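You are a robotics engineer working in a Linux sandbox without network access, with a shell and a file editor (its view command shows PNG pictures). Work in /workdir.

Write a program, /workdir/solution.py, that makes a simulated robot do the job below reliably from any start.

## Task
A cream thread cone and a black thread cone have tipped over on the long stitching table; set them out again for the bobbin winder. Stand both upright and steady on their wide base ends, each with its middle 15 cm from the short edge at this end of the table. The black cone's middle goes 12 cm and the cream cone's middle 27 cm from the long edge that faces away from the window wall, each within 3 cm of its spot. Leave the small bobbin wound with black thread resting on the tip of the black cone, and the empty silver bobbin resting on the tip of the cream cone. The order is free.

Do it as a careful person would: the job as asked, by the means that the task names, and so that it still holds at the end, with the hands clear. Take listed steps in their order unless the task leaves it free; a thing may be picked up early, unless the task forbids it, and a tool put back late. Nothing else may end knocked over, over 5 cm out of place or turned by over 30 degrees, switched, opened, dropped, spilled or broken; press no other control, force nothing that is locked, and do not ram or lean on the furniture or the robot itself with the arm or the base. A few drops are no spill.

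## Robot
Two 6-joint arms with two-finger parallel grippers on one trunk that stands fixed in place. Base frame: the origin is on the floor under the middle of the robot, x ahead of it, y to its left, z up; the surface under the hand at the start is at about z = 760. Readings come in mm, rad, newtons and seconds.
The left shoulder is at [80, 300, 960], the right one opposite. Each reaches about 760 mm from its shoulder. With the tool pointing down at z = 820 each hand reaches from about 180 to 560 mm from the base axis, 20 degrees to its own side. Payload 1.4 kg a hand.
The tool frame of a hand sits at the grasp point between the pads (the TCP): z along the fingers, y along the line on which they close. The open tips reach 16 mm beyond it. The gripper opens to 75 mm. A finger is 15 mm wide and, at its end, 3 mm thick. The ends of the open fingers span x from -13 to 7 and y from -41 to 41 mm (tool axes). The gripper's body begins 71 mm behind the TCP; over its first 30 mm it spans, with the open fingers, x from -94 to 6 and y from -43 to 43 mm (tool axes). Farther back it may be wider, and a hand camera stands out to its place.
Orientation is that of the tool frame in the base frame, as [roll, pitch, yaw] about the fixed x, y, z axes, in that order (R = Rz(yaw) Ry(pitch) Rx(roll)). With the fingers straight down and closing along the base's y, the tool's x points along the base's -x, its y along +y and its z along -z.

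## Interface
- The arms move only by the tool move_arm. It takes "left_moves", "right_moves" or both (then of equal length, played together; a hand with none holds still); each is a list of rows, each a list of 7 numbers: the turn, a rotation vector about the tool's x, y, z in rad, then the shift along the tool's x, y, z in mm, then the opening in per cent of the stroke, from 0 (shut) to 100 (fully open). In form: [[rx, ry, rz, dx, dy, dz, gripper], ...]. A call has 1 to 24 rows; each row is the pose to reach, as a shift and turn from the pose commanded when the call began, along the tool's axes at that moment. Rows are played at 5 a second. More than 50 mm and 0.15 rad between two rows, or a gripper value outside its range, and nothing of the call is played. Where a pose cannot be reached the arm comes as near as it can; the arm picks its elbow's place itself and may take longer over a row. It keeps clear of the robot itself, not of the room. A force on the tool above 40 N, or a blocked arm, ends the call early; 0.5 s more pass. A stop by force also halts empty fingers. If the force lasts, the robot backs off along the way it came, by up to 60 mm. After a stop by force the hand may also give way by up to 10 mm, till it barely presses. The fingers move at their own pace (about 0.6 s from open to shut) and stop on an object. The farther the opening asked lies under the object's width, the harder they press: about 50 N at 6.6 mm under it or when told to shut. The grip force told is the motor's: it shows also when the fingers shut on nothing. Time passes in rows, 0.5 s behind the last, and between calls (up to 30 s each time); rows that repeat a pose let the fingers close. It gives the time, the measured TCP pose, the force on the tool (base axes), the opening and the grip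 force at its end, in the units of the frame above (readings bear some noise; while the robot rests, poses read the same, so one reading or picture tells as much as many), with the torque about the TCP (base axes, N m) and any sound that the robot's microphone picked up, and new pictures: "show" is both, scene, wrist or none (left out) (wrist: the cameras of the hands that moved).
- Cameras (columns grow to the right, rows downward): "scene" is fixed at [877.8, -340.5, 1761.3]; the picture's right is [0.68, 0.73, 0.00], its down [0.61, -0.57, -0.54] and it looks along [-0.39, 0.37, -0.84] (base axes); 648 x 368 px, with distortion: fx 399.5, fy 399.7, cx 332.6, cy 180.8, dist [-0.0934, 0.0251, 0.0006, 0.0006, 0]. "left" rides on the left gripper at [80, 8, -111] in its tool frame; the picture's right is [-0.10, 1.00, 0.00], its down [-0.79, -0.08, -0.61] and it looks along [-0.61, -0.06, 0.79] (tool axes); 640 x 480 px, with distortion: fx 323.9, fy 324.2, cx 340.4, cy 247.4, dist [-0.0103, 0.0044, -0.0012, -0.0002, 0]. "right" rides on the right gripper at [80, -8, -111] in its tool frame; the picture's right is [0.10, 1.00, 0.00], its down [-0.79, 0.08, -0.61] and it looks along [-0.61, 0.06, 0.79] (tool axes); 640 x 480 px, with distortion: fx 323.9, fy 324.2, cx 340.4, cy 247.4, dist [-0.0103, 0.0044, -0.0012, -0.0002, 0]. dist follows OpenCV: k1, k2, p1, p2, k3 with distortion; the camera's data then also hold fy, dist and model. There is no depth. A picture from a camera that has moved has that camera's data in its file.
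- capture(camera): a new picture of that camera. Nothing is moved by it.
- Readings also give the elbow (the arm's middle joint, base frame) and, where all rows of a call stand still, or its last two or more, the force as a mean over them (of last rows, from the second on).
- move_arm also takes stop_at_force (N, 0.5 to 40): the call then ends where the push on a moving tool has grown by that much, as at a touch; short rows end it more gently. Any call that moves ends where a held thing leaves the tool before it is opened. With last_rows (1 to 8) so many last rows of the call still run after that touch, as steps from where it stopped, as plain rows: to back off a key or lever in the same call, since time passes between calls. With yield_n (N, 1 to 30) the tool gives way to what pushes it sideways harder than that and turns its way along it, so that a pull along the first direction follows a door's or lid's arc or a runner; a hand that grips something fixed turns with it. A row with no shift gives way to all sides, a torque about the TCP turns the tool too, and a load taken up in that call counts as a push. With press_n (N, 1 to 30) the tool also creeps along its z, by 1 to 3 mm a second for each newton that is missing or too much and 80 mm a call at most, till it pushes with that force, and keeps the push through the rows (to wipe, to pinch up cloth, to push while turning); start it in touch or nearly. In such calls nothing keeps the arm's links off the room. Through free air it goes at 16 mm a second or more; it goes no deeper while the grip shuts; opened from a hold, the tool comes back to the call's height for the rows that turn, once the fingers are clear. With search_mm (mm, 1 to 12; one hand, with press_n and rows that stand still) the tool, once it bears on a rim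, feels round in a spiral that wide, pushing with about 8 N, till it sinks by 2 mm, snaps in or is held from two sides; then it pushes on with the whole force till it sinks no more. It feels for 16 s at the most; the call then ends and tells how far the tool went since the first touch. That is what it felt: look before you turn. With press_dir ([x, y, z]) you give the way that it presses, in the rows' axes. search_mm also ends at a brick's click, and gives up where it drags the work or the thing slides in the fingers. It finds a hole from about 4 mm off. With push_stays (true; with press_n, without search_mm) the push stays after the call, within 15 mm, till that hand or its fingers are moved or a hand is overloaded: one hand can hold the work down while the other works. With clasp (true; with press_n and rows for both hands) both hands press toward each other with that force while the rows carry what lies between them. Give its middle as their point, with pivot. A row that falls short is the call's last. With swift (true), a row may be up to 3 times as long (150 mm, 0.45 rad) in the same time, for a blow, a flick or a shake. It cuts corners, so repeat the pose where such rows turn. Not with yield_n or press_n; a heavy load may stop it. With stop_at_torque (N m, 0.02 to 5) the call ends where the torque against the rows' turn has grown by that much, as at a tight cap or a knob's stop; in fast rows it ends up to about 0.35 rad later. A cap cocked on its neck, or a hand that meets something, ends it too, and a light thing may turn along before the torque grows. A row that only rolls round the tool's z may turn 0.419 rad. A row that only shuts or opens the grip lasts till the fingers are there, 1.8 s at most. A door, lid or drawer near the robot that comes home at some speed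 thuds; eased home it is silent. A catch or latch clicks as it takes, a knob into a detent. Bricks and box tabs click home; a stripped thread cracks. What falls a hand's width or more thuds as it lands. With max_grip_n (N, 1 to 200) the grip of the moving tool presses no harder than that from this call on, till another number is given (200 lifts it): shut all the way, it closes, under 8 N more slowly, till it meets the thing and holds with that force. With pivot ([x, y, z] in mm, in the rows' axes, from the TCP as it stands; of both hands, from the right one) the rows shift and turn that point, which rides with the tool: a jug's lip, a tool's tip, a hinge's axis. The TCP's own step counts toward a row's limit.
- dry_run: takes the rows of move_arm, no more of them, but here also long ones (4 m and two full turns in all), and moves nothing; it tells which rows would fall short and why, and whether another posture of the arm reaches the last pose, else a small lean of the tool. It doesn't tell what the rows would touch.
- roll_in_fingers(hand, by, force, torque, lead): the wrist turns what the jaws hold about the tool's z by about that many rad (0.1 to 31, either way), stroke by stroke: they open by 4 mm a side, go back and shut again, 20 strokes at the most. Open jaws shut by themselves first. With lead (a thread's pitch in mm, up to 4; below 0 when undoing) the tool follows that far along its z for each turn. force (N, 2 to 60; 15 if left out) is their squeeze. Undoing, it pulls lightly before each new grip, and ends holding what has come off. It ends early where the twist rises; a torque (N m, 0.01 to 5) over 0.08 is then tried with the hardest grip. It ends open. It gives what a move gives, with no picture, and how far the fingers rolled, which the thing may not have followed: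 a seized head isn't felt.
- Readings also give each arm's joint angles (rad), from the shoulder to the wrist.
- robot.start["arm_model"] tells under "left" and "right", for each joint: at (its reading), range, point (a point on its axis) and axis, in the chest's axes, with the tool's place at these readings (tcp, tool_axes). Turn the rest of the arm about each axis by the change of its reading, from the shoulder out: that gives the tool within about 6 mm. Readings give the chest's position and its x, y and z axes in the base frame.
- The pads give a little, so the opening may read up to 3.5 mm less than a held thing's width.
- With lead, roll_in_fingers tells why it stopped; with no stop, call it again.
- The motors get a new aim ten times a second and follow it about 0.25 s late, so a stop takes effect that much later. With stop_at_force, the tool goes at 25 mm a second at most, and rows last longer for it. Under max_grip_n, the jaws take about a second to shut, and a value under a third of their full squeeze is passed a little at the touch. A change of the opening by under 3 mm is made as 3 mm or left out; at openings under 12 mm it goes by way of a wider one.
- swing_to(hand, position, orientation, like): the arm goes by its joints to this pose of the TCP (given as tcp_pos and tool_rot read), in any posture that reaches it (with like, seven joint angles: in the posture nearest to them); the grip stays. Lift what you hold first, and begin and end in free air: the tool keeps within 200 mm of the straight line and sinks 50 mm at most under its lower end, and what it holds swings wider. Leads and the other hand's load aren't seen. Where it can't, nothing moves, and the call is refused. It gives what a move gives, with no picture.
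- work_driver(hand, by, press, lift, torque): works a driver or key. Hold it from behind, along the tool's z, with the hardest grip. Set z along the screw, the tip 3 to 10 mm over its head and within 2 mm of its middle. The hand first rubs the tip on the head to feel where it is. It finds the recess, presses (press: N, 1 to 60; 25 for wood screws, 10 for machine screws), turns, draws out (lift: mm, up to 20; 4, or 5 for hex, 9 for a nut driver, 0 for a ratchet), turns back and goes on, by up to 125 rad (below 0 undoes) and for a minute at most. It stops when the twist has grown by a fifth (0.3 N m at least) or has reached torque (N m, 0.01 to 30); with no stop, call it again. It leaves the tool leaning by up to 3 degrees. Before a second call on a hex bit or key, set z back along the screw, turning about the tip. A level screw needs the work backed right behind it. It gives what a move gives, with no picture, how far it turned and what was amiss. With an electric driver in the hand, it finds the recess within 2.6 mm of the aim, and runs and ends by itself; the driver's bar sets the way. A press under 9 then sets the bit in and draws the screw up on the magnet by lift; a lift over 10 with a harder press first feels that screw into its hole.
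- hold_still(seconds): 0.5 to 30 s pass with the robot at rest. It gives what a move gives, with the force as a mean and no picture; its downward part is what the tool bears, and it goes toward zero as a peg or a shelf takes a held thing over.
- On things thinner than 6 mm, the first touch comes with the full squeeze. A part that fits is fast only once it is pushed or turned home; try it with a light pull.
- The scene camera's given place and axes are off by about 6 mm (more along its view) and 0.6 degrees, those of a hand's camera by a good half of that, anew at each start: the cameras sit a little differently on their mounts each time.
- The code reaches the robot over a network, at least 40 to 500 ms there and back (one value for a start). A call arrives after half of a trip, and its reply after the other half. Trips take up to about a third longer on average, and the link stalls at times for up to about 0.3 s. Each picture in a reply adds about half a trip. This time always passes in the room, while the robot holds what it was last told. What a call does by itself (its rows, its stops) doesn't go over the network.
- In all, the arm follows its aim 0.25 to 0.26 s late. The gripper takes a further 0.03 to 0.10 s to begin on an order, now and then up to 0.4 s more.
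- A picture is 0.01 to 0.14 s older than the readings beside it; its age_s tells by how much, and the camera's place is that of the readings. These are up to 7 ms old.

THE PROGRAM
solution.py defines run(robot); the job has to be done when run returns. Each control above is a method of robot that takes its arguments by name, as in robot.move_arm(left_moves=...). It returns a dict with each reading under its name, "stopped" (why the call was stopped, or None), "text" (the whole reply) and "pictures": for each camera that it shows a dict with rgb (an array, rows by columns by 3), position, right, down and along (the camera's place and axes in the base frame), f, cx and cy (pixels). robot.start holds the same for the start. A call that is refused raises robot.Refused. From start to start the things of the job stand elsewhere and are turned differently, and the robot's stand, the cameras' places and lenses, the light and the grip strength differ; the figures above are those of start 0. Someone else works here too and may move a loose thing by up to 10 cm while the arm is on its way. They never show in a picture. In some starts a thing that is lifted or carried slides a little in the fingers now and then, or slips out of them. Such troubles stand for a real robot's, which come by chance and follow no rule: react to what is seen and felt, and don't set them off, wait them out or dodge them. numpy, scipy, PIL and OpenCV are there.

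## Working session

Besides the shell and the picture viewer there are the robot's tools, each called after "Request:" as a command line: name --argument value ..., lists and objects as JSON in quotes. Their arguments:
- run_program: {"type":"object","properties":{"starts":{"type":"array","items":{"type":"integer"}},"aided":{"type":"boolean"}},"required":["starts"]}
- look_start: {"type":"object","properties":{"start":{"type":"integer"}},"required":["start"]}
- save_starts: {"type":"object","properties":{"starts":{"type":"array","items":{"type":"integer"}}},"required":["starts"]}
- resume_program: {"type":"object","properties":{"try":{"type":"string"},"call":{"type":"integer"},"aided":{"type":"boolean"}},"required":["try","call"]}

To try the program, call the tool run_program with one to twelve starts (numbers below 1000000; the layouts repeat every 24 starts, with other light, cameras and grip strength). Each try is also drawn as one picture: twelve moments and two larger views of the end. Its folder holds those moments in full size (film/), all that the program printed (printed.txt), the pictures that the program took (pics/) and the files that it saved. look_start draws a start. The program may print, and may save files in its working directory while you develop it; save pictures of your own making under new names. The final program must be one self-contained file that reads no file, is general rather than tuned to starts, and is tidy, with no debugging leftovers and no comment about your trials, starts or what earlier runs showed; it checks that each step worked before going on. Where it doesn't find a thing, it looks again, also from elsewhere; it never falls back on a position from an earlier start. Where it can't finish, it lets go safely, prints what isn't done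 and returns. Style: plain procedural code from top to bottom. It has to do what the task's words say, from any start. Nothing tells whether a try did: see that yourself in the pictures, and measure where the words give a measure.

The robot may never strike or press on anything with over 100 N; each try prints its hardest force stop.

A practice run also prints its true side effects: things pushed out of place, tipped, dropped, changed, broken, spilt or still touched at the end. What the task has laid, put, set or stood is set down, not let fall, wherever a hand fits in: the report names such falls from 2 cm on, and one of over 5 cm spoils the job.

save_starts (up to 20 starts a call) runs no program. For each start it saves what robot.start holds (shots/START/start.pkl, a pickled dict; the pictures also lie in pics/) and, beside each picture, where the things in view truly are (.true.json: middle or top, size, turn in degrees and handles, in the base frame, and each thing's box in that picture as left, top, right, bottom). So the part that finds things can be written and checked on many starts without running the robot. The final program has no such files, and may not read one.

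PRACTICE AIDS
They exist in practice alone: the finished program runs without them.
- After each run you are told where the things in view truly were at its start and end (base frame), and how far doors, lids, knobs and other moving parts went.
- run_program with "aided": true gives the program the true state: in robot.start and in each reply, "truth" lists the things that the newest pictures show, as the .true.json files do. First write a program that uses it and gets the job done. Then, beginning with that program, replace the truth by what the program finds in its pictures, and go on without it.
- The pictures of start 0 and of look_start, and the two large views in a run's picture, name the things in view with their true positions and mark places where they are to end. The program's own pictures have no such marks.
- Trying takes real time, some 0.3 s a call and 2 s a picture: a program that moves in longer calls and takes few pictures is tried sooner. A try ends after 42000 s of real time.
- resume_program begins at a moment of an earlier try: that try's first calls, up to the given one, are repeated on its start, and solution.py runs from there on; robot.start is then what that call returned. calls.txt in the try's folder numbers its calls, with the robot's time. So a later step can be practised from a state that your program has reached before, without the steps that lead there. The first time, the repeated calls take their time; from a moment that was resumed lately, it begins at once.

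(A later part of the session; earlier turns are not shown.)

```bash
cd /workdir; cat dev/p2_vision.py
```

```text
# ---------------------------------------------------------------- pictures

FINGER_CORNERS = np.array([(7, 0, 16), (7, 3, 16), (-9, 0, 16), (-17, 0, 0), (7, 0, -71), (7, 30, -52), (7, 30, -71),
                           (-94, 0, -66), (-94, 30, -66)])
BODY_CORNERS = np.array([(x, y, z) for x in (7, -94) for y in (-48, 48) for z in (-62, -101)])
FINGER_END = np.array([(6, 0.5, 16), (6, 3.2, 16), (6, 7.6, -10), (-4.2, 0.5, 16), (-20.3, 0, 0)])
EDGE_NORMALS = np.float32([(np.cos(angle), np.sin(angle)) for angle in np.arange(12) * np.pi / 12])


def project(view, points):
    """Pixel columns and rows of points; those behind the camera land far outside the picture."""
    seen = (points - view.position) @ view.axes.T
    depth = np.maximum(seen[..., 2], 1e-3)
    x, y = np.clip(seen[..., 0] / depth, -3, 3), np.clip(seen[..., 1] / depth, -3, 3)
    k1, k2, p1, p2, k3 = view.dist
    r2 = np.minimum(x * x + y * y, 2.0)
    radial = 1 + r2 * (k1 + r2 * (k2 + r2 * k3))
    bent = np.stack([x * radial + 2 * p1 * x * y + p2 * (r2 + 2 * x * x),
                     y * radial + 2 * p2 * x * y + p1 * (r2 + 2 * y * y)], -1)
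    return view.middle + view.focal * bent


def pixels_per_mm(view, points):
    return view.focal[0] / np.maximum((points - view.position) @ view.axes[2], 1.0)


def in_picture(view, pixels, border=2):
    return np.all((pixels >= border) & (pixels < np.array(view.rgb.shape[1::-1]) - 1 - border), axis=-1)


def sample(image, pixels):
    """Values of an image between its pixels."""
    if image.ndim == 3:
        return np.stack([sample(image[..., k], pixels) for k in range(image.shape[2])], -1)
    return ndimage.map_coordinates(image, [pixels[..., 1], pixels[..., 0]], output=float, order=1, mode="nearest")


def cover(view, bodies):
    """Mark the parts of a picture that these balls hide."""
    for ball in bodies:
        sight = ball[:3] - view.position
        if sight @ view.axes[2] > ball[3]:
            across = unit(np.cross(sight, view.axes[1]))
            angles = np.linspace(0, 2 * np.pi, 16, endpoint=False)[:, None]
            rim = ball[:3] + ball[3] * (np.cos(angles) * across + np.sin(angles) * np.cross(unit(sight), across))
            cv2.fillConvexPoly(view.hidden, np.round(project(view, rim)).astype(np.int32), 1)


def sharp_edges(rgb):
    """The gradient at sharp edges, in units of the picture's grain; soft shadows are left out."""
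    def gradient(sigma):
        smooth = cv2.GaussianBlur(rgb.astype(np.float32), (0, 0), sigma)
        return np.stack([cv2.Scharr(smooth, -1, 1, 0), cv2.Scharr(smooth, -1, 0, 1)], -1) / 32.0

    def brightness_and_tint(g):
        return np.stack([g.mean(2), (g[:, :, 1] - g[:, :, 2]) / 2, (g[:, :, 1] - g[:, :, 0]) / 2], 2)

    fine, coarse = brightness_and_tint(gradient(0.8)), brightness_and_tint(gradient(2.6))
    size = np.linalg.norm(fine, axis=-1) + 1e-6
    sharp = np.clip(size - np.sum(fine * coarse, -1) / size, 0, size)
    bright = rgb.mean(2) > 0.6 * np.percentile(rgb, 90)
    grain = 0.6 + 1.5 * np.median(size[bright], axis=0)
    edges = fine * (sharp / size / grain)[..., None]
    best = np.argmax(sharp / grain, axis=2)[..., None, None]
    return np.take_along_axis(edges, best, 2)[:, :, 0]


def make_view(picture):
    rgb = np.asarray(picture["rgb"])
    return SimpleNamespace(
        rgb=rgb, edges=sharp_edges(rgb), hidden=np.zeros(rgb.shape[:2], np.uint8), hand=None,
        position=np.array(picture["position"], float), dist=picture.get("dist", np.zeros(5)),
        axes=np.array([picture["right"], picture["down"], picture["along"]], float),
        focal=np.array([picture["f"], picture.get("fy", picture["f"])]),
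        middle=np.array([picture["cx"], picture["cy"]]))


def mount_error(view, place, axes, opening):
    """How far a hand's camera sits from its given place, as the fingertips in its picture tell; else None."""
    grey = view.rgb.mean(2).astype(np.float32)
    slopes, misses = [], []
    for side in (1, -1):
        corners = place + ((FINGER_END + [0, opening / 2, 0]) * [1, side, 1]) @ axes.T
        pixels = project(view, corners)
        left, top = np.round(pixels[0]).astype(int) - [16, 8]
        wedge = np.full((256, 256), 255, np.uint8)
        cv2.fillConvexPoly(wedge, cv2.convexHull(((pixels - [left, top] + 0.5) * 8).astype(np.int32)), 0)
        wedge = cv2.resize(wedge.astype(np.float32), (32, 32), interpolation=cv2.INTER_AREA)
        likeness = cv2.matchTemplate(grey[top - 30:top + 62, left - 30:left + 62],
                                     cv2.GaussianBlur(wedge, (0, 0), 0.7), cv2.TM_CCOEFF_NORMED)
        _, best, _, where = cv2.minMaxLoc(cv2.resize(likeness, None, fx=5, fy=5, interpolation=cv2.INTER_CUBIC))
        if best < 0.9:
            return None
        slopes.append((project(view, corners[0] - axes.T) - pixels[0]).T)
        misses.append((np.array(where) - 2) / 5 - 30)
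    error, residue = np.linalg.lstsq(np.vstack(slopes), np.hstack(misses), rcond=None)[:2]
    return error if residue[0] < 5.0 else None


def steady_picture(job, camera):
    """A picture that is like the one before it; a hand may sway for a while without its readings showing it."""
    before = None
    for count in range(8):
        picture = job.robot.capture(camera=camera)["pictures"][camera]
        small = cv2.resize(np.asarray(picture["rgb"], np.float32).mean(2), (160, 120), interpolation=cv2.INTER_AREA)
        if camera == "scene" or count and np.percentile(np.abs(small / small.mean() - before), 99) < 0.25:
            break
        if count:
            job.reply = job.robot.hold_still(seconds=0.5)
        before = small / small.mean()
    return picture


def look(job, camera):
    """A new picture, in which what the robot and the rail hide is marked."""
    view = make_view(steady_picture(job, camera))
    if camera == "scene":
        view.position = view.position + job.scene_shift
    for hand in SIDE:
        place, axes = read_pose(job, hand)
        opening = job.reply[hand + "_opening"]
        if hand == camera:
            error = mount_error(view, place, axes, opening) if job.load[hand] is None else None
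            job.mount_errors[hand] += [] if error is None else [error]
            view.position = view.position + axes @ np.median(job.mount_errors[hand] or [np.zeros(3)], axis=0)
            view.hand = place
            finger = FINGER_CORNERS + [0, opening / 2, 0]
            for corners in (finger, finger * [1, -1, 1], BODY_CORNERS):
                pixels = np.round(project(view, place + corners @ axes.T)).astype(np.int32)
                cv2.fillConvexPoly(view.hidden, cv2.convexHull(pixels), 1)
        else:
            cover(view, arm_balls(hand, joints_for(hand, place, axes), opening))
    cover(view, job.rail - [0, 0, 0, 8])
    view.hidden = cv2.dilate(view.hidden, np.ones((5, 5), np.uint8))
    return view


# ---------------------------------------------------------------- fitting round things to the edges in a picture

def outline(view, thing):
    """Points on the visible rims and sides of a round thing, and the direction of the edge at each."""
    heights, radii = thing.shape.T
    spacing = radii.max() / 6.5
    sight = view.position - thing.centre
    towards = unit(sight - (sight @ thing.axis) * thing.axis)
    frame = np.array([towards, np.cross(thing.axis, towards), thing.axis])
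    eye = frame @ sight
    face_out, face_up = np.r_[0, np.diff(heights), 0], np.r_[-1, -np.diff(radii), 1]
    points, tangents = [], []
    for k, (height, radius) in enumerate(thing.shape):
        angles = np.linspace(0, 2 * np.pi, int(2 * np.pi * np.sqrt(radius * radii.max()) / spacing), endpoint=False)
        facing = [face_out[j] * (eye[0] * np.cos(angles) - radius) + face_up[j] * (eye[2] - height) > 0
                  for j in (k, k + 1)]
        convex = face_out[k] * face_up[k + 1] > face_up[k] * face_out[k + 1]
        angles = angles[facing[0] | facing[1] if convex else facing[0] & facing[1]]
        points.append(np.column_stack([radius * np.cos(angles), radius * np.sin(angles), 0 * angles + height]))
        tangents.append(np.column_stack([-np.sin(angles), np.cos(angles), 0 * angles]))
        if face_out[k + 1] > 2 * spacing:
            graze = (radius - face_up[k + 1] * (eye[2] - height) / face_out[k + 1]) / max(eye[0], 1e-6)
            for side in (-1, 1) if abs(graze) < 1 else ():
                ends = np.column_stack([np.outer(radii[k:k + 2], [graze, side * np.sqrt(1 - graze ** 2)]),
                                        heights[k:k + 2]])
                line = np.linspace(*ends, int(1.5 * face_out[k + 1] / spacing) + 2)[1:-1]
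                points.append(line)
                tangents.append(np.tile(unit(ends[1] - ends[0]), (len(line), 1)))
    points, tangents = np.vstack(points), np.vstack(tangents)
    cuts = np.linspace(heights[0], heights[-1], 20)[1:-1]
    cut_heights, cut_radii = np.r_[heights, cuts], np.r_[radii, np.interp(cuts, heights, radii)]
    rays = eye - points
    share = (cut_heights - points[:, 2:]) / (rays[:, 2:] + 1e-9)
    off_axis = np.hypot(points[:, :1] + share * rays[:, :1], points[:, 1:2] + share * rays[:, 1:2])
    free = ~np.any((share > 1e-6) & (share < 1) & (off_axis < cut_radii - 0.15), axis=1)
    return thing.centre + points[free] @ frame, tangents[free] @ frame


def outline_in_picture(view, thing):
    """The points of an outline, their pixels, the normals there and the share of the outline's length at each."""
    points, tangents = outline(view, thing)
    pixels = project(view, points)
    along = project(view, points + 0.2 * tangents) - pixels
    lengths = np.linalg.norm(along, axis=1) / pixels_per_mm(view, points)
    return points, pixels, unit(along)[:, ::-1] * [1, -1], lengths / (lengths.sum() + 1e-9)


def edge_match(edges, normals):
    """From 0 to 1: how clearly there is an edge across these normals."""
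    power = edges[..., 0] ** 2 + edges[..., 1] ** 2 + 1e-6
    aligned = (edges[..., 0] * normals[..., 0] + edges[..., 1] * normals[..., 1]) ** 2 / power
    return power / (1 + power) * (aligned ** 2) ** 2


def refine(view, start, guess, loose):
    """Shift and tilt a thing till its outline lies on the picture's edges, and score the match.

    loose tells how far it may be from the guess: shifts along and turns about x, y and z.
    """
    change = np.r_[start.centre - guess.centre, np.cross(guess.axis, start.axis)]
    thing = start
    first_reach = np.clip(0.13 * guess.shape[:, 1].max() * pixels_per_mm(view, guess.centre), 2.0, 8.0)
    for reach in np.geomspace(first_reach, 1.3, 7):
        points, pixels, normals, shares = outline_in_picture(view, thing)
        shown = in_picture(view, pixels) & (sample(view.hidden, pixels) == 0)
        if shown.sum() < 12:
            return Thing(shape=guess.shape, centre=guess.centre, axis=guess.axis, score=0.0, merit=-1.0)
        points, pixels, normals, shares = points[shown], pixels[shown], normals[shown], shares[shown]
        offsets = np.arange(-np.ceil(2 * reach), np.ceil(2 * reach) + 1)
        edges = sample(view.edges, pixels[:, None] + offsets[:, None] * normals[:, None])
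        across = np.abs(np.sum(edges * normals[:, None], -1))
        before, peak, after = across[:, :-2], across[:, 1:-1], across[:, 2:]
        places = offsets[1:-1] + 0.5 * (after - before) / np.maximum(2 * peak - before - after, 1e-6)
        match = edge_match(edges, normals[:, None])[:, 1:-1] * (peak >= before) * (peak > after)
        match *= np.exp(-0.5 * (places / reach) ** 2)
        best = np.arange(len(points)), match.argmax(1)
        miss, weight = np.where(match[best] > 0, places[best], 0.0), match[best]
        moves = np.array([np.broadcast_to(e, points.shape) for e in np.eye(3)]
                         + [np.cross(e, points - thing.centre) for e in np.eye(3)])
        slopes = 1e3 * np.sum((project(view, points + 1e-3 * moves) - pixels) * normals, -1).T
        stiffness = 3.0 / np.square(loose)
        change = change + np.linalg.solve(slopes.T @ (weight[:, None] * slopes) + np.diag(stiffness),
                                          slopes.T @ (weight * miss) - stiffness * change)
        thing = Thing(shape=guess.shape, centre=guess.centre + change[:3],
                      axis=Rotation.from_rotvec(change[3:]).apply(guess.axis))
    facing = np.square(normals @ EDGE_NORMALS.T) * shares[:, None]
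    on_average, at_worst = weight @ shares / shares.sum(), np.min(weight @ facing / (facing.sum(0) + 1e-6))
    thing.score = (on_average + at_worst) / 2 * min(shares.sum() / 0.75, 1.0)
    thing.merit = thing.score - 0.01 * np.sum(np.square(change / loose))
    return thing


def fit(view, guess, loose):
    """Refine from the guess, then again from jolted copies of the best fit, which escape a false hold."""
    best = refine(view, guess, guess, loose)
    size = guess.shape[:, 1].max()
    for count, jolt in enumerate(np.random.default_rng(0).normal(size=(12, 7))):
        if count >= 2 and best.score < 0.18:
            break
        sight = unit(best.centre - view.position)
        centre = best.centre + 0.07 * size * jolt[:3] + sight * jolt[3] * min(loose[2], 12.0)
        axis = Rotation.from_rotvec(jolt[4:] * np.minimum(loose[3:], 0.05)).apply(unit(best.axis + 0.3 * guess.axis))
        again = refine(view, Thing(shape=guess.shape, centre=centre, axis=axis), guess, loose)
        best = max(best, again, key=lambda thing: thing.merit)
    return best


def edge_maps(view, reach):
    """For each direction, how near each pixel is to such an edge; the picture gets a blank frame."""
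    disc = cv2.getStructuringElement(cv2.MORPH_ELLIPSE, (2 * reach + 1, 2 * reach + 1))
    maps = [edge_match(view.edges, normal) * (view.hidden == 0) for normal in EDGE_NORMALS]
    maps = np.array([cv2.GaussianBlur(cv2.dilate(m, disc), (0, 0), 0.6 * reach) for m in maps])
    return np.pad(maps - 0.8 * maps.mean(0), ((0, 0), (1, 1), (1, 1)))


def search(view, shape, centres, axes, step, count, loose=None):
    """The best fits of a shape among all these centres (step mm apart) and axes, the best first."""
    plain = (np.linalg.norm(view.edges, axis=-1) < 1.5) | (view.hidden > 0)
    to_edge = sample(cv2.distanceTransform(plain.astype(np.uint8), cv2.DIST_L2, 3), project(view, centres))
    centres = centres[in_picture(view, project(view, centres), -30)
                      & ((centres - view.position) @ view.axes[2] > 70.0)
                      & (to_edge < 1.2 * shape[:, 1].max() * pixels_per_mm(view, centres))]
    if len(centres) == 0:
        return []
    cell = max(40.0, 0.17 * np.linalg.norm(centres - view.position, axis=1).min())
    _, cell_of = np.unique(np.floor(centres / cell), axis=0, return_inverse=True)
    maps, scores, best_axes = {}, np.full(len(centres), -1.0), np.zeros((len(centres), 3))
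    for index in range(cell_of.max() + 1):
        members = np.flatnonzero(cell_of.ravel() == index)
        middle = centres[members].mean(0)
        reach = int(np.clip(round(0.55 * step * pixels_per_mm(view, middle)), 1, 5))
        if reach not in maps:
            maps[reach] = edge_maps(view, reach)
        shifts = project(view, centres[members]) - project(view, middle)
        for axis in axes:
            _, pixels, normals, shares = outline_in_picture(view, Thing(shape=shape, centre=middle, axis=axis))
            bins = np.abs(normals @ EDGE_NORMALS.T).argmax(1)
            columns = np.clip(pixels[:, 0] + shifts[:, :1] + 1.5, 0, view.rgb.shape[1] + 1).astype(int)
            rows = np.clip(pixels[:, 1] + shifts[:, 1:] + 1.5, 0, view.rgb.shape[0] + 1).astype(int)
            score = maps[reach][bins, rows, columns] @ shares
            better = score > scores[members]
            scores[members[better]], best_axes[members[better]] = score[better], axis
    found = []
    while len(found) < count and scores.max() > 0.05:
        best = scores.argmax()
        guess = Thing(shape=shape, centre=centres[best], axis=best_axes[best])
        found.append(fit(view, guess, looseness(view, guess.centre) if loose is None else loose))
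        scores[np.linalg.norm(centres - centres[best], axis=1) < 0.6 * shape[:, 1].max()] = -1.0
    return sorted(found, key=lambda thing: -thing.merit)


def looseness(view, centre):
    """How far a thing that rests at a known height may seem shifted and turned; a hand's camera is less sure."""
    if view.hand is None:
        return np.array([15.0, 15.0, 1.5, 0.015, 0.015, 0.2])
    return np.array([15.0, 15.0, 4.0 + 0.03 * np.linalg.norm(centre - view.hand), 0.05, 0.05, 0.2])


def grid_round(centre, radius, step, plane=np.eye(3)[:2]):
    line = np.arange(-(radius // step), radius // step + 1) * step
    shifts = np.array(list(product(line, line)))
    return centre + shifts[np.linalg.norm(shifts, axis=1) <= radius] @ plane


def at_height_on_ray(view, point, height):
    """The place at this height that a picture shows at the same pixel as this point."""
    ray = point - view.position
    return view.position + ray * (height - view.position[2]) / ray[2]


def lying_axis(heading):
    """The axis of a lying cone whose base lies towards the heading, as seen from its tip."""
    return turn("z", heading) @ turn("y", -LYING_TILT) @ UP
```

```bash
cd /workdir; cat dev/p3_find.py
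```

```text
# ---------------------------------------------------------------- what the pictures show

def colours_at(view, points):
    """The colours at these points; NaN where the picture does not show them."""
    pixels = project(view, points)
    shown = in_picture(view, pixels) & (sample(view.hidden, pixels) == 0)
    return np.where(shown[..., None], sample(view.rgb, pixels), np.nan)


def is_coloured(view, colours):
    """Whether these are strong colours, once the camera's colour cast is taken out."""
    pixels = view.rgb[::4, ::4].reshape(-1, 3)
    white = np.median(pixels[pixels.min(1) >= np.percentile(pixels.min(1), 85)], axis=0)
    colours = colours * white.mean() / white
    return colours.max(-1) - colours.min(-1) > 0.3 * (colours.max(-1) + 25.0)


def table_in(view):
    """The corner where the near short edge meets the long edge away from the window, and the table's axes."""
    def step_up(points, inward, span):
        inner, outer = (colours_at(view, points + sign * span * inward).mean(-1) for sign in (1, -1))
        return np.nan_to_num((inner - outer) / (inner + outer + 60.0))

    origin, white = np.array([0.0, 450.0, TABLE_Z]), np.percentile(view.rgb.mean(2), 95)
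    along, across = np.arange(80.0, 800.0, 4.0), np.arange(0.0, 1200.0, 4.0)
    grid = np.stack(np.broadcast_arrays(along[:, None], across, 0.0), -1)
    width = int(TABLE_WIDTH / 4.0)
    best = (0.0, None, None)
    for angle in np.radians(np.arange(-15.0, 15.1, 1.5)):
        axes = np.diag([1.0, -1.0, 1.0]) @ turn("z", angle)
        points = origin + grid @ axes
        end, side = (np.tanh(5 * step_up(points, axes[k], 8.0)) for k in (0, 1))
        end = np.cumsum(end * np.nan_to_num(colours_at(view, points + 20.0 * axes[0]).mean(-1) / white) ** 2, 1)
        side = np.cumsum(side[::-1], 0)[::-1]
        score = (end[:, width:] - end[:, :-width] + side[:, :-width] - side[:, width:])[:len(along) // 2]
        if score.max() > best[0]:
            best = (score.max(), points[np.unravel_index(score.argmax(), score.shape)], axes)
    score, corner, axes = best
    if score < 120.0:
        return None
    for reach in (14.0, 6.0):
        offsets, equations, misses = np.arange(-reach, reach + 0.1, 0.5), [], []
        for k, length in ((0, TABLE_WIDTH), (1, 380.0)):
            for run_along in np.arange(15.0, length - 10.0, 6.0):
                rise_in = step_up(corner + run_along * axes[1 - k] + offsets[:, None] * axes[k], axes[k], 2.5)
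                if rise_in.max() > 0.1 and 0 < rise_in.argmax() < len(offsets) - 1:
                    equations.append([1 - k, k, run_along * (2 * k - 1)])
                    misses.append(offsets[rise_in.argmax()])
        equations, misses = np.array(equations), np.array(misses)
        if len(misses) < 30 or equations[:, :2].sum(0).min() < 10:
            return None
        weights = np.ones(len(misses))
        for _ in range(6):
            shift = np.linalg.lstsq(equations * weights[:, None], misses * weights, rcond=None)[0]
            weights = 1 / np.hypot(1, (equations @ shift - misses) / 1.5)
        corner, axes = corner + shift[:2] @ axes[:2], axes @ turn("z", shift[2])
    return corner, axes


def table_grid(job, step):
    """Places on the part of the table that the arms can work on, and a little beyond its edges."""
    along, across = np.meshgrid(np.arange(-25.0, 580.0, step), np.arange(-25.0, TABLE_WIDTH, step))
    return on_table(job, along.ravel(), across.ravel())


def clutter_in(job, view):
    """Balls for the coloured things on the table: they stand wherever a whole column looks coloured."""
    places = table_grid(job, 25.0)
    places = places[table_margin(job, places) > 0]
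    taken = places[is_coloured(view, colours_at(view, places[:, None] + np.outer([6, 40, 75], UP))).all(1)]
    return np.vstack([balls(taken + height * UP, 20.0) for height in (20.0, 50.0, 80.0, 105.0)])


def band_pixels(view, thing, lower, upper):
    """Pixels that show a round thing between two rims (height, radius)."""
    towards = unit(np.cross(thing.axis, np.cross(view.position - thing.centre, thing.axis)))
    angles = np.linspace(-np.pi, np.pi, 36, endpoint=False)[:, None]
    outward = np.cos(angles) * towards + np.sin(angles) * np.cross(thing.axis, towards)
    normals = unit((upper[0] - lower[0]) * outward + (lower[1] - upper[1]) * thing.axis)
    points = np.array([thing.centre + height * thing.axis + radius * outward
                       for height, radius in np.linspace(lower, upper, 8)[1:-1]])
    pixels = project(view, points[np.sum(unit(view.position - points) * normals, -1) > 0.3])
    return pixels[in_picture(view, pixels) & (sample(view.hidden, pixels) == 0)]


def is_plain(view, thing):
    """Whether a fit looks as plain as a cone's side or a bobbin's top, unlike print or a heap of things."""
    pixels = band_pixels(view, thing, *(CONE[1:3] if thing.shape is CONE else [(5.75, 9.5), (5.75, 0.0)]))
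    return np.sum(np.linalg.norm(sample(view.edges, pixels), axis=-1) > 1.5) < max(len(pixels) / 3, 4)


def cone_name(view, cone):
    """'black' or 'cream', by how the thread compares with the white tip in the same light; None if it is neither."""
    rims = np.vstack([CONE, (CONE[-1, 0], 0.0)])
    bands = [sample(view.rgb, band_pixels(view, cone, *rims[k:k + 2])) for k in (1, 2, 3, 4)]
    side, shoulder, neck, top = (np.median(band, axis=0) if len(band) > 8 else np.full(3, np.nan) for band in bands)
    shade = np.fmin(side.mean() / (neck.mean() + 1.0), shoulder.mean() / (top.mean() + 1.0))
    if is_coloured(view, side):
        return None
    return "black" if shade < 0.48 else "cream" if shade > 0.53 else None


def sound_fits(view, found, apart):
    """Those of these fits that are good, the best first, without any that is the same thing again."""
    kept = []
    for thing in sorted(found, key=lambda thing: -thing.merit):
        off_rays = [np.cross(thing.centre - other.centre, unit(other.centre - view.position)) for other in kept]
        if thing.score > FIRST_MATCH and is_plain(view, thing) and all(np.linalg.norm(v) > apart for v in off_rays):
            kept.append(thing)
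    return kept


def cones_in(view, places):
    """The cones that lie or stand on these places of the table."""
    colours = colours_at(view, places + LYING_HEIGHT * UP)
    grey = places[np.isfinite(colours[:, 0]) & ~is_coloured(view, colours)]
    lying = [lying_axis(heading) for heading in np.radians(np.arange(0, 360, 9))]
    return sound_fits(view, search(view, CONE, grey + LYING_HEIGHT * UP, lying, 6.0, 6)
                      + search(view, CONE, places + CONE[-1, 0] * UP, [UP], 6.0, 3), 38.0)


def bobbins_in(view, places):
    return sound_fits(view, search(view, SOME_BOBBIN, places + SOME_BOBBIN[-1, 0] * UP, [UP], 2.5, 7), 16.0)


def sight(view, thing, radius):
    """Where a picture shows a thing that should be within this radius of its noted place; else None."""
    best = fit(view, thing, looseness(view, thing.centre))
    if best.score < 0.6:
        step = 4.0 if thing.shape is CONE else 2.0
        axes = [thing.axis] if stands(thing) else [turn("z", angle) @ thing.axis for angle in (-0.1, 0.0, 0.1)]
        found = search(view, thing.shape, grid_round(thing.centre, radius, step), axes, step, 2)
        best = max([best] + found, key=lambda other: other.score)
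    return best if best.score > NEXT_MATCH and is_plain(view, best) else None


def bobbin_on_tip(view, cone, name):
    """The bobbin that rests on this cone's tip; else None."""
    seat = seat_on(cone)
    found = search(view, BOBBINS[name], grid_round(seat, 8.0, 2.0), [cone.axis], 2.0, 2,
                   np.array([10.0, 10.0, 1.5, 0.02, 0.02, 0.2]))
    if found and found[0].score > FIRST_MATCH and np.linalg.norm(found[0].centre - seat) < 8.0:
        return found[0]
    return None


def hide(view, cone):
    """Keep a cone, and what may rest on its tip, from being taken for something else."""
    heights = np.array([-52.0, -38.0, -22.0, -5.0, 12.0, 30.0, 52.0, 64.0])
    cover(view, balls(cone.centre + np.outer(heights, cone.axis), [32, 31, 30, 28, 26, 25, 15, 16]))


def take_in(job, view):
    """Note the clutter, cones and bobbins that a hand's picture shows; gives the names of the things seen.

    The bobbins look alike: each gets the name of the nearest one known, and the fingers tell later which it is.
    """
    def in_sight(places):
        return places[np.linalg.norm(places - view.position, axis=1) < 2.0 * (view.position[2] - TABLE_Z) + 60.0]

    job.clutter["hand"] = clutter_in(job, view)
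    seen = {}
    for name in SPOTS.keys() & job.done:
        hide(view, sight(view, job.things[name], 50.0) or job.things[name])
    if SPOTS.keys() - job.done:
        for cone in cones_in(view, in_sight(table_grid(job, 6.0))):
            name = cone_name(view, cone)
            if name is not None and name not in job.done:
                seen.setdefault(name, cone)
            hide(view, cone)
    for bobbin in bobbins_in(view, in_sight(table_grid(job, 2.5))):
        apart = {name: level_distance(job.things[name].centre, bobbin.centre) if name in job.things else 90.0
                 for name in CONE_OF if name not in job.done and name not in seen}
        if apart and min(apart.values()) < 140.0:
            seen[min(apart, key=apart.get)] = bobbin
    job.things.update(seen)
    return seen.keys()


# ---------------------------------------------------------------- looking round

def find_table(job):
    """Find the table in the scene camera's picture; if the arms are in the way, they move and it looks again."""
    for shift in ((0.0, 0.0, 0.0), (0.0, 0.0, 120.0), (40.0, 110.0, 60.0)):
        for hand in SIDE:
            park(job, hand, np.array(shift))
        view = look(job, "scene")
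        table = table_in(view)
        if table is not None:
            job.corner, job.table_axes = table
            post = on_table(job, *RAIL_POST, np.arange(0.0, RAIL_HEIGHT, 20.0))
            bar = on_table(job, np.arange(RAIL_POST[0], 800.0, 20.0), RAIL_POST[1], RAIL_HEIGHT)
            job.rail = balls(np.vstack([post, bar]), 25.0)
            job.clutter["scene"] = clutter_in(job, view)
            return


def look_at(job, target, side, height, hands=tuple(SIDE)):
    """A picture of a place from a hand at this height over the table, facing as nearly as it can to this side."""
    options = []
    for hand in hands:
        around = obstacles(job, hand)
        for heading, lean in product(np.radians(np.arange(-90, 91, 15)), np.radians((0, 15, 30, 45))):
            axes = tool_axes(heading, lean)
            place = target + axes[:, 2] * (TABLE_Z + height - target[2]) / axes[2, 2]
            room = room_at(job, hand, [place], axes, STROKE, around)
            if room > 15.0:
                cost = abs(heading - side) + abs(lean - 0.3) + effort(job, hand, place, axes) - min(room, 40.0) / 40
                options.append((cost, hand, place, axes))
    if not options:
        return None
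    _, hand, place, axes = min(options, key=lambda option: option[0])
    make_way(job, hand)
    job.opening[hand] = STROKE
    travel(job, hand, place, axes)
    return look(job, hand)


def survey(job):
    """Look over the table, from its end to where the arms' reach ends."""
    for along in WIDE_LOOKS:
        view = look_at(job, on_table(job, along, TABLE_WIDTH / 2), LOOKING_SIDES[0], 220.0)
        if view is not None:
            take_in(job, view)


def hunt(job, name):
    """Look for a thing where it was last, then all over the table, from far and near and from several sides."""
    targets = [(job.last_seen[name], 170.0)] if name in job.last_seen else []
    targets += [(on_table(job, along, TABLE_WIDTH / 2), 220.0) for along in WIDE_LOOKS[::-1]]
    targets += [(on_table(job, *place), 170.0) for place in product((80.0, 240.0, 400.0), (450.0, 290.0, 110.0))]
    for side, (target, height) in product(LOOKING_SIDES, targets):
        view = look_at(job, target, side, height)
        if view is not None and name in take_in(job, view):
            return True
    return False


def views_of(job, name, hand=None):
    """Pictures of a standing cone, one by one: from where this hand is, then from several sides."""
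    if hand is not None:
        yield look(job, hand)
    for side in LOOKING_SIDES:
        view = look_at(job, job.things[name].centre + 20.0 * UP, side, 190.0)
        if view is not None:
            yield view


def align_with_scene(job, cone):
    """Shift the table so that it lies to this standing cone as the scene camera shows it, if it does."""
    view = look(job, "scene")
    centre = cone.centre * [1, 1, 0] + (TABLE_Z + CONE[-1, 0]) * UP
    found = search(view, CONE, grid_round(centre, 70.0, 3.0), [UP], 3.0, 5)
    if not found or found[0].score < (HELD_MATCH if job.held else FREE_MATCH):
        return False
    shift = (centre - found[0].centre) * [1, 1, 0]
    job.scene_shift = job.scene_shift + shift
    job.corner = job.corner + shift
    job.rail = job.rail + np.r_[shift, 0.0]
    job.clutter["scene"] = job.clutter["scene"] + np.r_[shift, 0.0]
    return True
```

```bash
cd /workdir; cat dev/p4_job.py
```

```text
# ---------------------------------------------------------------- choosing how to take and put down

def favoured_side(job, name):
    """Each new attempt comes from another side."""
    return LOOKING_SIDES[job.attempts[name] % len(LOOKING_SIDES)]


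def grasps(thing, side):
    """The ways to take a thing: cost, place of the TCP, axes of the tool and opening of the fingers."""
    all_round = np.radians(np.arange(-180, 180, 12))
    if thing.shape is not CONE:
        for heading, lean, opening in product(all_round, np.radians((15, 23, 30, 38, 45, 52, 58)), (48.0, 38.0)):
            axes = tool_axes(heading, lean)
            cost = 1.2 * lean + 0.4 * abs(heading - side) - opening / 30
            yield cost, thing.centre - axes @ BOBBIN_IN_TOOL, axes, opening
    elif stands(thing):
        for heading, lean in product(all_round, np.radians((15, 30))):
            yield lean + 0.4 * abs(heading - side), thing.centre + 20.0 * thing.axis, tool_axes(heading, lean), STROKE
    else:
        to_base = np.arctan2(-thing.axis[1], -thing.axis[0])
        for flip, lean, skew, roll, opening in product((0.0, np.pi), np.radians(np.arange(-45, 46, 15)),
                                                       (0.0, -0.14, 0.14), (0.0, -0.3, 0.3), (STROKE, 66.0)):
            axes = Rotation.from_rotvec(roll * thing.axis).as_matrix() @ tool_axes(to_base + flip + skew, lean)
            cost = 0.5 * abs(lean - 0.8) + 2.0 * abs(skew) + 1.5 * abs(roll) - opening / 30
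            yield cost, thing.centre + 14.0 * thing.axis + (3.0 + 12.0 * abs(roll)) * UP, axes, opening


def back_off(thing, axes):
    """From the grasp to where the hand hovers over a thing and sees it."""
    if thing.shape is not CONE:
        return 32.0 * UP - 14.0 * axes[:, 2]
    return 60.0 * UP - 20.0 * axes[:, 2] if stands(thing) else 40.0 * UP - 40.0 * axes[:, 2]


def least_room(job, name):
    """The clearance that is asked for; a thing that proves hard to get at is given less."""
    return max(5.0 - 4.0 * job.attempts[name], -8.0)


def free_places(job, name, height):
    """Places out of the way, with a cost; those near the arm that reaches the whole table cost least."""
    along, across = np.meshgrid(np.arange(70.0, 340.0, 45.0), np.arange(70.0, 480.0, 45.0))
    places = on_table(job, along.ravel(), across.ravel(), height)
    keep_off = [spot(job, other) for other in SPOTS] + [on_table(job, *RAIL_POST)]
    keep_off += [thing.centre for other, thing in job.things.items() if other != name]
    apart = np.min([level_distance(places, place) for place in keep_off], axis=0)
    foot = min(map(arm_foot, SIDE), key=lambda foot: level_distance(foot, on_table(job, 0.0, TABLE_WIDTH / 2)))
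    costs = np.abs(level_distance(places, foot) - 400.0) / 150 - np.minimum(apart, 170.0) / 40
    return [(costs[k], places[k]) for k in np.argsort(costs) if apart[k] > 125.0]


def plan_release(job, hand, name, load, axes, errand):
    """The best pose of the tool that puts its load down for this errand; else None.

    The errands are "spot" for a cone, "tip" for a bobbin, and "aside" for either, just as it is turned.
    """
    axis, but = axes @ load.axis, [name]
    if errand == "aside":
        goals = free_places(job, name, -lowest(Thing(shape=load.shape, centre=np.zeros(3), axis=axis)))
    elif errand == "spot":
        goals = [(0.0, spot(job, name))]
    elif CONE_OF[name] in job.done and axes[2, 2] < -np.cos(np.radians(35.0)):
        goals, but = [(0.0, seat_on(job.things[CONE_OF[name]]))], [name, CONE_OF[name]]
    else:
        return None
    if errand != "aside":
        axes = Rotation.from_rotvec(unit(np.cross(axis, UP)) * np.arccos(min(axis[2], 1.0))).as_matrix() @ axes
    around = obstacles(job, hand, but)
    opening = STROKE if load.shape is CONE else 48.0
    options = []
    for cost, centre in goals:
        for spin in np.radians(np.arange(0, 360, 8)):
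            turned = turn("z", spin) @ axes
            place, pointing = centre - turned @ load.centre, turned @ load.axis
            room = room_at(job, hand, [place, place + 35.0 * UP, place + 60.0 * UP], turned, opening, around, load)
            if room > least_room(job, name):
                if pointing[2] < 0.5:
                    askew = 3.0 * abs(np.arctan2(-pointing[1], -pointing[0]) - bearing(hand, centre))
                else:
                    askew = 0.4 * abs(heading_of(turned))
                options.append((cost + askew - min(room, 30.0) / 20, place, turned))
        if len(options) > 30:
            break
    return min(options, key=lambda option: option[0])[1:] if options else None


def plan_grasp(job, name, errands):
    """The best grasp of a thing for the first of these errands that can be done."""
    thing, options = job.things[name], []
    for hand in SIDE:
        around = obstacles(job, hand, [name])
        for cost, place, axes, opening in grasps(thing, favoured_side(job, name)):
            way = [place + share * back_off(thing, axes) for share in (0.0, 0.4, 1.0)]
            room = room_at(job, hand, way, axes, opening, around)
            if room > least_room(job, name):
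                cost += effort(job, hand, place, axes) - min(room, 10.0) / 15 - min(room, 25.0) / 40
                options.append(SimpleNamespace(cost=cost, hand=hand, place=place, axes=axes, opening=opening))
    for errand in errands:
        tried = set()
        for grasp in sorted(options, key=lambda grasp: grasp.cost):
            load = in_tool(thing, grasp.place, grasp.axes)
            sort = (grasp.hand, round(np.arctan2(load.axis[0], load.axis[2]) / 0.12))
            if sort not in tried and plan_release(job, grasp.hand, name, load, grasp.axes, errand) is not None:
                return grasp
            tried.add(sort)
    for other in neighbours(job, name) - job.done:
        forget(job, other)
    raise Setback(f"there is no room to take the {TITLES[name]}")


# ---------------------------------------------------------------- taking and putting down

def forget(job, name):
    job.done.discard(name)
    if name in job.things:
        job.last_seen[name] = job.things.pop(name).centre


def neighbours(job, name):
    """The names of this thing and of those near it."""
    return {other for other, thing in job.things.items() if level_distance(thing.centre, job.things[name].centre) < 150}


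def sight_again(job, view, name, radius):
    """Bring the note of a thing up to date from this picture."""
    thing = sight(view, job.things[name], radius)
    if thing is None:
        forget(job, name)
        raise Setback(f"the {TITLES[name]} is not where it was")
    job.things[name] = thing
    return thing


def hover_over(job, name, errands):
    """Bring a hand over a thing, first high and then low, planning anew till what it sees agrees with its plan."""
    hand = None
    for count in range(6):
        grasp, before = plan_grasp(job, name, errands), job.things[name]
        if grasp.hand != hand:
            hand = grasp.hand
            view = look_at(job, before.centre, heading_of(grasp.axes), 140.0, [hand])
            if view is not None and name not in take_in(job, view):
                sight_again(job, view, name, 60.0)
            continue
        make_way(job, hand)
        job.opening[hand] = grasp.opening
        travel(job, hand, grasp.place + back_off(before, grasp.axes), grasp.axes)
        view = look(job, hand)
        for other in neighbours(job, name) - {name} - (job.done & CONE_OF.keys()):
            job.things[other] = sight(view, job.things[other], 25.0) or job.things[other]
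        thing = sight_again(job, view, name, 35.0)
        grasp.place = grasp.place + thing.centre - before.centre
        room = room_at(job, hand, [grasp.place], grasp.axes, grasp.opening, obstacles(job, hand, [name]))
        if (level_distance(thing.centre, before.centre) < 22.0 and room > least_room(job, name) - count
                and (thing.shape is not CONE or thing.axis @ before.axis > np.cos(0.12))):
            return grasp
    raise Setback(f"the {TITLES[name]} is somewhere else at each look")


def reach_round(job, name, grasp):
    """Lower the open fingers round a thing, till their camera shows it between them; a bobbin's go onto the table."""
    hand, axes, thing = grasp.hand, grasp.axes, job.things[name]
    offset, is_cone = grasp.place - thing.centre, thing.shape is CONE
    job.opening[hand] = grasp.opening
    for count in range(5):
        glide(job, hand, thing.centre + offset + 0.45 * back_off(thing, axes), axes, within=4.0)
        if count == 0:
            thing = sight_again(job, look(job, hand), name, 20.0)
        if is_cone:
            glide(job, hand, thing.centre + offset, axes, within=4.0)
        else:
            touch_down(job, hand, thing.centre + offset, axes)
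        view, (place, reached) = look(job, hand), read_pose(job, hand)
        thing = sight_again(job, view, name, 20.0)
        if not is_cone:
            table = place[2] + np.min(FINGER_END @ reached[2])
            thing.centre = at_height_on_ray(view, thing.centre, table + SOME_BOBBIN[-1, 0])
        ahead, aside, _ = np.abs(turn("z", -heading_of(axes)) @ (thing.centre + offset - place))
        if ahead < (12.0 if is_cone else 4.0 + 0.5 * count) and aside < (8.0 if is_cone else 6.0):
            return thing
    raise Setback(f"the fingers do not get round the {TITLES[name]}")


def name_by_feel(job, name, width):
    """Which bobbin is in the fingers; if it is the other one, their notes change places."""
    felt = "empty" if width > BETWEEN_BOBBINS else "wound"
    if felt == name or felt in job.done:
        return name
    for notes in (job.things, job.last_seen):
        notes.pop(name, None)
        if felt in notes:
            notes[name] = notes.pop(felt)
    return felt


def pick_up(job, name, errands):
    """Take a thing and lift it a little; gives the hand that holds it."""
    grasp = hover_over(job, name, errands)
    hand, thing, is_cone = grasp.hand, reach_round(job, name, grasp), name in SPOTS
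    relax(job, hand)
    forget(job, name)
    set_fingers(job, hand, 0.0, max_grip_n=40.0 if is_cone else 20.0)
    width = job.reply[hand + "_opening"]
    if not (40.0 < width < 62.0 if is_cone else 20.0 < width < 28.0):
        raise Setback(f"the fingers missed the {TITLES[name]}")
    job.held = name if is_cone else name_by_feel(job, name, width)
    load = in_tool(thing, *read_pose(job, hand))
    job.load[hand] = Thing(shape=BOBBINS.get(job.held, CONE), centre=load.centre * [1, 0, 1], axis=load.axis)
    rise(job, hand, 45.0 if is_cone else 28.0)
    check_load(job, hand)
    return hand


def check_load(job, hand):
    """Make sure that the load is still held, and see how it sits in the fingers now; gives the picture."""
    if job.reply[hand + "_opening"] < 10.0:
        raise Setback(f"the {TITLES[job.held]} has slipped out")
    view, (place, axes) = look(job, hand), read_pose(job, hand)
    load, loose = placed(job.load[hand], place, axes), np.array([6.0, 6.0, 6.0, 0.1, 0.1, 0.1])
    fits = [fit(view, load, loose)]
    if fits[0].score < 0.5:
        step = 4.0 if load.shape is CONE else 2.0
        swung = Rotation.from_rotvec(np.outer(np.arange(-0.5, 0.51, 0.1), axes[:, 1])).apply(load.axis)
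        fits += search(view, load.shape, grid_round(load.centre, 5 * step, step, axes.T[::2]), swung, step, 2, loose)
    fits[0].score += 0.05
    seen = max(fits, key=lambda thing: thing.score)
    if seen.score > NEXT_MATCH:
        job.load[hand] = in_tool(seen, place, axes)
    return view


def carry(job, hand, errand):
    """Bring the load over its place for this errand; gives the pose that puts it down, or None if there is none."""
    pose = plan_release(job, hand, job.held, job.load[hand], job.aim[hand][1], errand)
    if pose is not None:
        travel(job, hand, pose[0] + (45.0 if job.held in SPOTS else 35.0) * UP, pose[1])
        check_load(job, hand)
    return pose


def let_go(job, hand):
    """Open the fingers round what has been set down, and lift them off it."""
    relax(job, hand)
    thing = placed(job.load[hand], *read_pose(job, hand))
    is_cone = thing.shape is CONE
    job.things[job.held] = thing if is_cone else Thing(shape=SOME_BOBBIN, centre=thing.centre, axis=UP)
    job.held = job.load[hand] = None
    set_fingers(job, hand, STROKE if is_cone else 48.0)
    rise(job, hand, 80.0 if is_cone else 40.0)


def lower_to_table(job, hand):
    place, axes = read_pose(job, hand)
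    place = place - (lowest(placed(job.load[hand], place, axes)) - TABLE_Z) * UP
    touch_down(job, hand, place, axes)


def put_aside(job, hand):
    if carry(job, hand, "aside") is None:
        raise Setback(f"there is no free place for the {TITLES[job.held]}")
    lower_to_table(job, hand)
    let_go(job, hand)


def recover(job):
    """After a setback: set down what is still held, free the fingers and lift the hands."""
    def set_down_here(job, hand):
        lower_to_table(job, hand)
        let_go(job, hand)

    def draw_back(job, hand):
        if job.opening[hand] == 0.0 and job.reply[hand + "_opening"] > 10.0:
            set_fingers(job, hand, min(job.reply[hand + "_opening"] + 20.0, STROKE))
        job.load[hand] = None
        if read_pose(job, hand)[0][2] < TABLE_Z + 135.0:
            rise(job, hand, 60.0)

    for hand, step in product(SIDE, (put_aside, set_down_here, draw_back)):
        if job.load[hand] is not None and job.reply[hand + "_opening"] < 10.0:
            job.last_seen[job.held] = read_pose(job, hand)[0] * [1, 1, 0] + TABLE_Z * UP
            job.load[hand] = None
        if step is draw_back or job.load[hand] is not None:
            try:
                step(job, hand)
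            except Setback as trouble:
                print(f"While drawing back: {trouble}.")
    job.held = None


# ---------------------------------------------------------------- the job

def off_spot(job, name, cone):
    return level_distance(cone.centre, spot(job, name))


def check_cone(job, name, hand):
    """See from a hand that a cone stands, and that it is the right one."""
    for view in views_of(job, name, hand):
        cone = sight(view, job.things[name], 60.0)
        if cone is not None and stands(cone) and cone_name(view, cone) in (name, None):
            job.things[name] = cone
            return
    forget(job, name)
    raise Setback(f"the {TITLES[name]} does not stand where it was put")


def check_spot(job, name, allowed):
    """A standing cone is done when the scene camera shows it on its spot; if that cannot, the hand's word counts."""
    park_both(job)
    job.done.discard(name)
    seen = align_with_scene(job, job.things[name])
    miss = off_spot(job, name, job.things[name])
    if miss > (allowed if seen else 2 * allowed):
        raise Setback(f"the {TITLES[name]} stands {miss:.0f} mm off its spot")
    job.done.add(name)


def check_bobbin(job, name, hand=None):
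    """A bobbin is done when a hand's camera shows it well on its cone's tip."""
    stood = False
    for view in views_of(job, CONE_OF[name], hand):
        cone = sight(view, job.things[CONE_OF[name]], 60.0)
        stood = stood or cone is not None
        bobbin = cone and bobbin_on_tip(view, cone, name)
        if bobbin is not None:
            job.things.update({CONE_OF[name]: cone, name: bobbin})
            job.done.add(name)
            return
    for lost in [name] if stood else [name, CONE_OF[name]]:
        forget(job, lost)
    raise Setback(f"the {TITLES[name]} does not rest on the tip")


def set_cone(job, name):
    """Stand a cone on its spot, once the bobbins that it would crowd are out of the way."""
    for _ in CONE_OF:
        crowding = [other for other in CONE_OF if other in job.things.keys() - job.done
                    and off_spot(job, name, job.things[other]) < 115.0]
        if crowding and job.attempts[name] < 4:
            put_aside(job, pick_up(job, crowding[0], ["aside"]))
    hand = pick_up(job, name, ["spot", "aside"] if job.attempts[name] else ["spot"])
    for tries_left in (2, 1, 0):
        pose = carry(job, hand, "spot")
        if pose is None:
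            return put_aside(job, hand)
        touch_down(job, hand, spot(job, name) - pose[1] @ job.load[hand].centre, pose[1])
        cone = placed(job.load[hand], *read_pose(job, hand))
        align_with_scene(job, cone)
        if off_spot(job, name, cone) < 11.0 or not tries_left:
            break
        rise(job, hand, 40.0)
    let_go(job, hand)
    check_cone(job, name, hand)
    check_spot(job, name, 17.0)


def place_over_tip(job, hand, touching=False):
    """Where the tool has to be for the held bobbin to rest on the middle of its cone's tip, as its camera sees both."""
    view, (place, axes) = check_load(job, hand), read_pose(job, hand)
    bobbin = placed(job.load[hand], place, axes)
    cover(view, balls(bobbin.centre, 13.5))
    seat = seat_on(sight_again(job, view, CONE_OF[job.held], 40.0))
    if touching:
        seat = at_height_on_ray(view, seat, bobbin.centre[2])
    return place + seat - bobbin.centre


def set_bobbin(job, name):
    """Rest a bobbin on its cone's tip; one that has to be taken awkwardly is first put where it is handier."""
    hand = pick_up(job, name, ["tip", "aside"])
    name = job.held
    pose = carry(job, hand, "tip")
    if pose is None:
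        return put_aside(job, hand)
    place, axes = place_over_tip(job, hand), pose[1]
    glide(job, hand, place + 12.0 * UP, axes, within=2.5)
    place = place_over_tip(job, hand)
    for allowed in (3.0, 3.5, 4.0, 5.0, 6.0):
        glide(job, hand, place + 6.0 * UP, axes, within=2.0)
        touch_down(job, hand, place, axes)
        place = place_over_tip(job, hand, touching=True)
        if level_distance(place, read_pose(job, hand)[0]) < allowed:
            let_go(job, hand)
            return check_bobbin(job, name, hand)
        rise(job, hand, 10.0)
    raise Setback(f"the {TITLES[name]} does not come onto the middle of the tip")


def review(job):
    """See that all that was done still holds."""
    for name, cone in CONE_OF.items():
        if name in job.done and cone in job.done:
            check_bobbin(job, name)
    for name in SPOTS:
        if name in job.done:
            check_spot(job, name, 24.0)


def next_thing(job):
    """The cones come first, and a bobbin only when its cone stands; None when nothing more can be done."""
    waiting = [name for name in TITLES if name not in job.done and job.attempts[name] < MOST_ATTEMPTS
               and (name in SPOTS or CONE_OF[name] in job.done)]
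    return min(waiting, key=lambda name: (name not in SPOTS, job.attempts[name], name not in job.things), default=None)


def attend_to(job, name):
    if name not in job.things and not hunt(job, name):
        job.attempts[name] = MOST_ATTEMPTS
        raise Setback(f"the {TITLES[name]} is nowhere to be seen")
    try:
        (set_cone if name in SPOTS else set_bobbin)(job, name)
    finally:
        job.attempts[name] += 1


def try_to(job, step, *arguments):
    try:
        step(job, *arguments)
    except (Setback, job.robot.Refused) as trouble:
        print(f"Setback: {trouble}.")
        recover(job)
        return False
    return True


def run(robot):
    job = SimpleNamespace(
        robot=robot, reply=robot.start, aim={}, rest={}, opening=dict.fromkeys(SIDE, STROKE), load=dict.fromkeys(SIDE),
        held=None, mount_errors={hand: [] for hand in SIDE}, scene_shift=np.zeros(3), corner=None, table_axes=None,
        rail=np.zeros((0, 4)), clutter={}, things={}, last_seen={}, done=set(), attempts=dict.fromkeys(TITLES, 0))
    for hand in SIDE:
        job.aim[hand] = read_pose(job, hand)
        job.rest[hand] = np.array([250.0, job.aim[hand][0][1], 940.0])
    try_to(job, find_table)
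    if job.corner is None:
        print("Not done: the table is not to be seen, so nothing was moved.")
        return
    try_to(job, survey)
    for _ in range(4):
        while (name := next_thing(job)) is not None:
            try_to(job, attend_to, name)
        if try_to(job, review):
            break
    try_to(job, park_both)
    for name, title in TITLES.items():
        if name not in job.done:
            print(f"Not done: the {title} is not in its place.")
```

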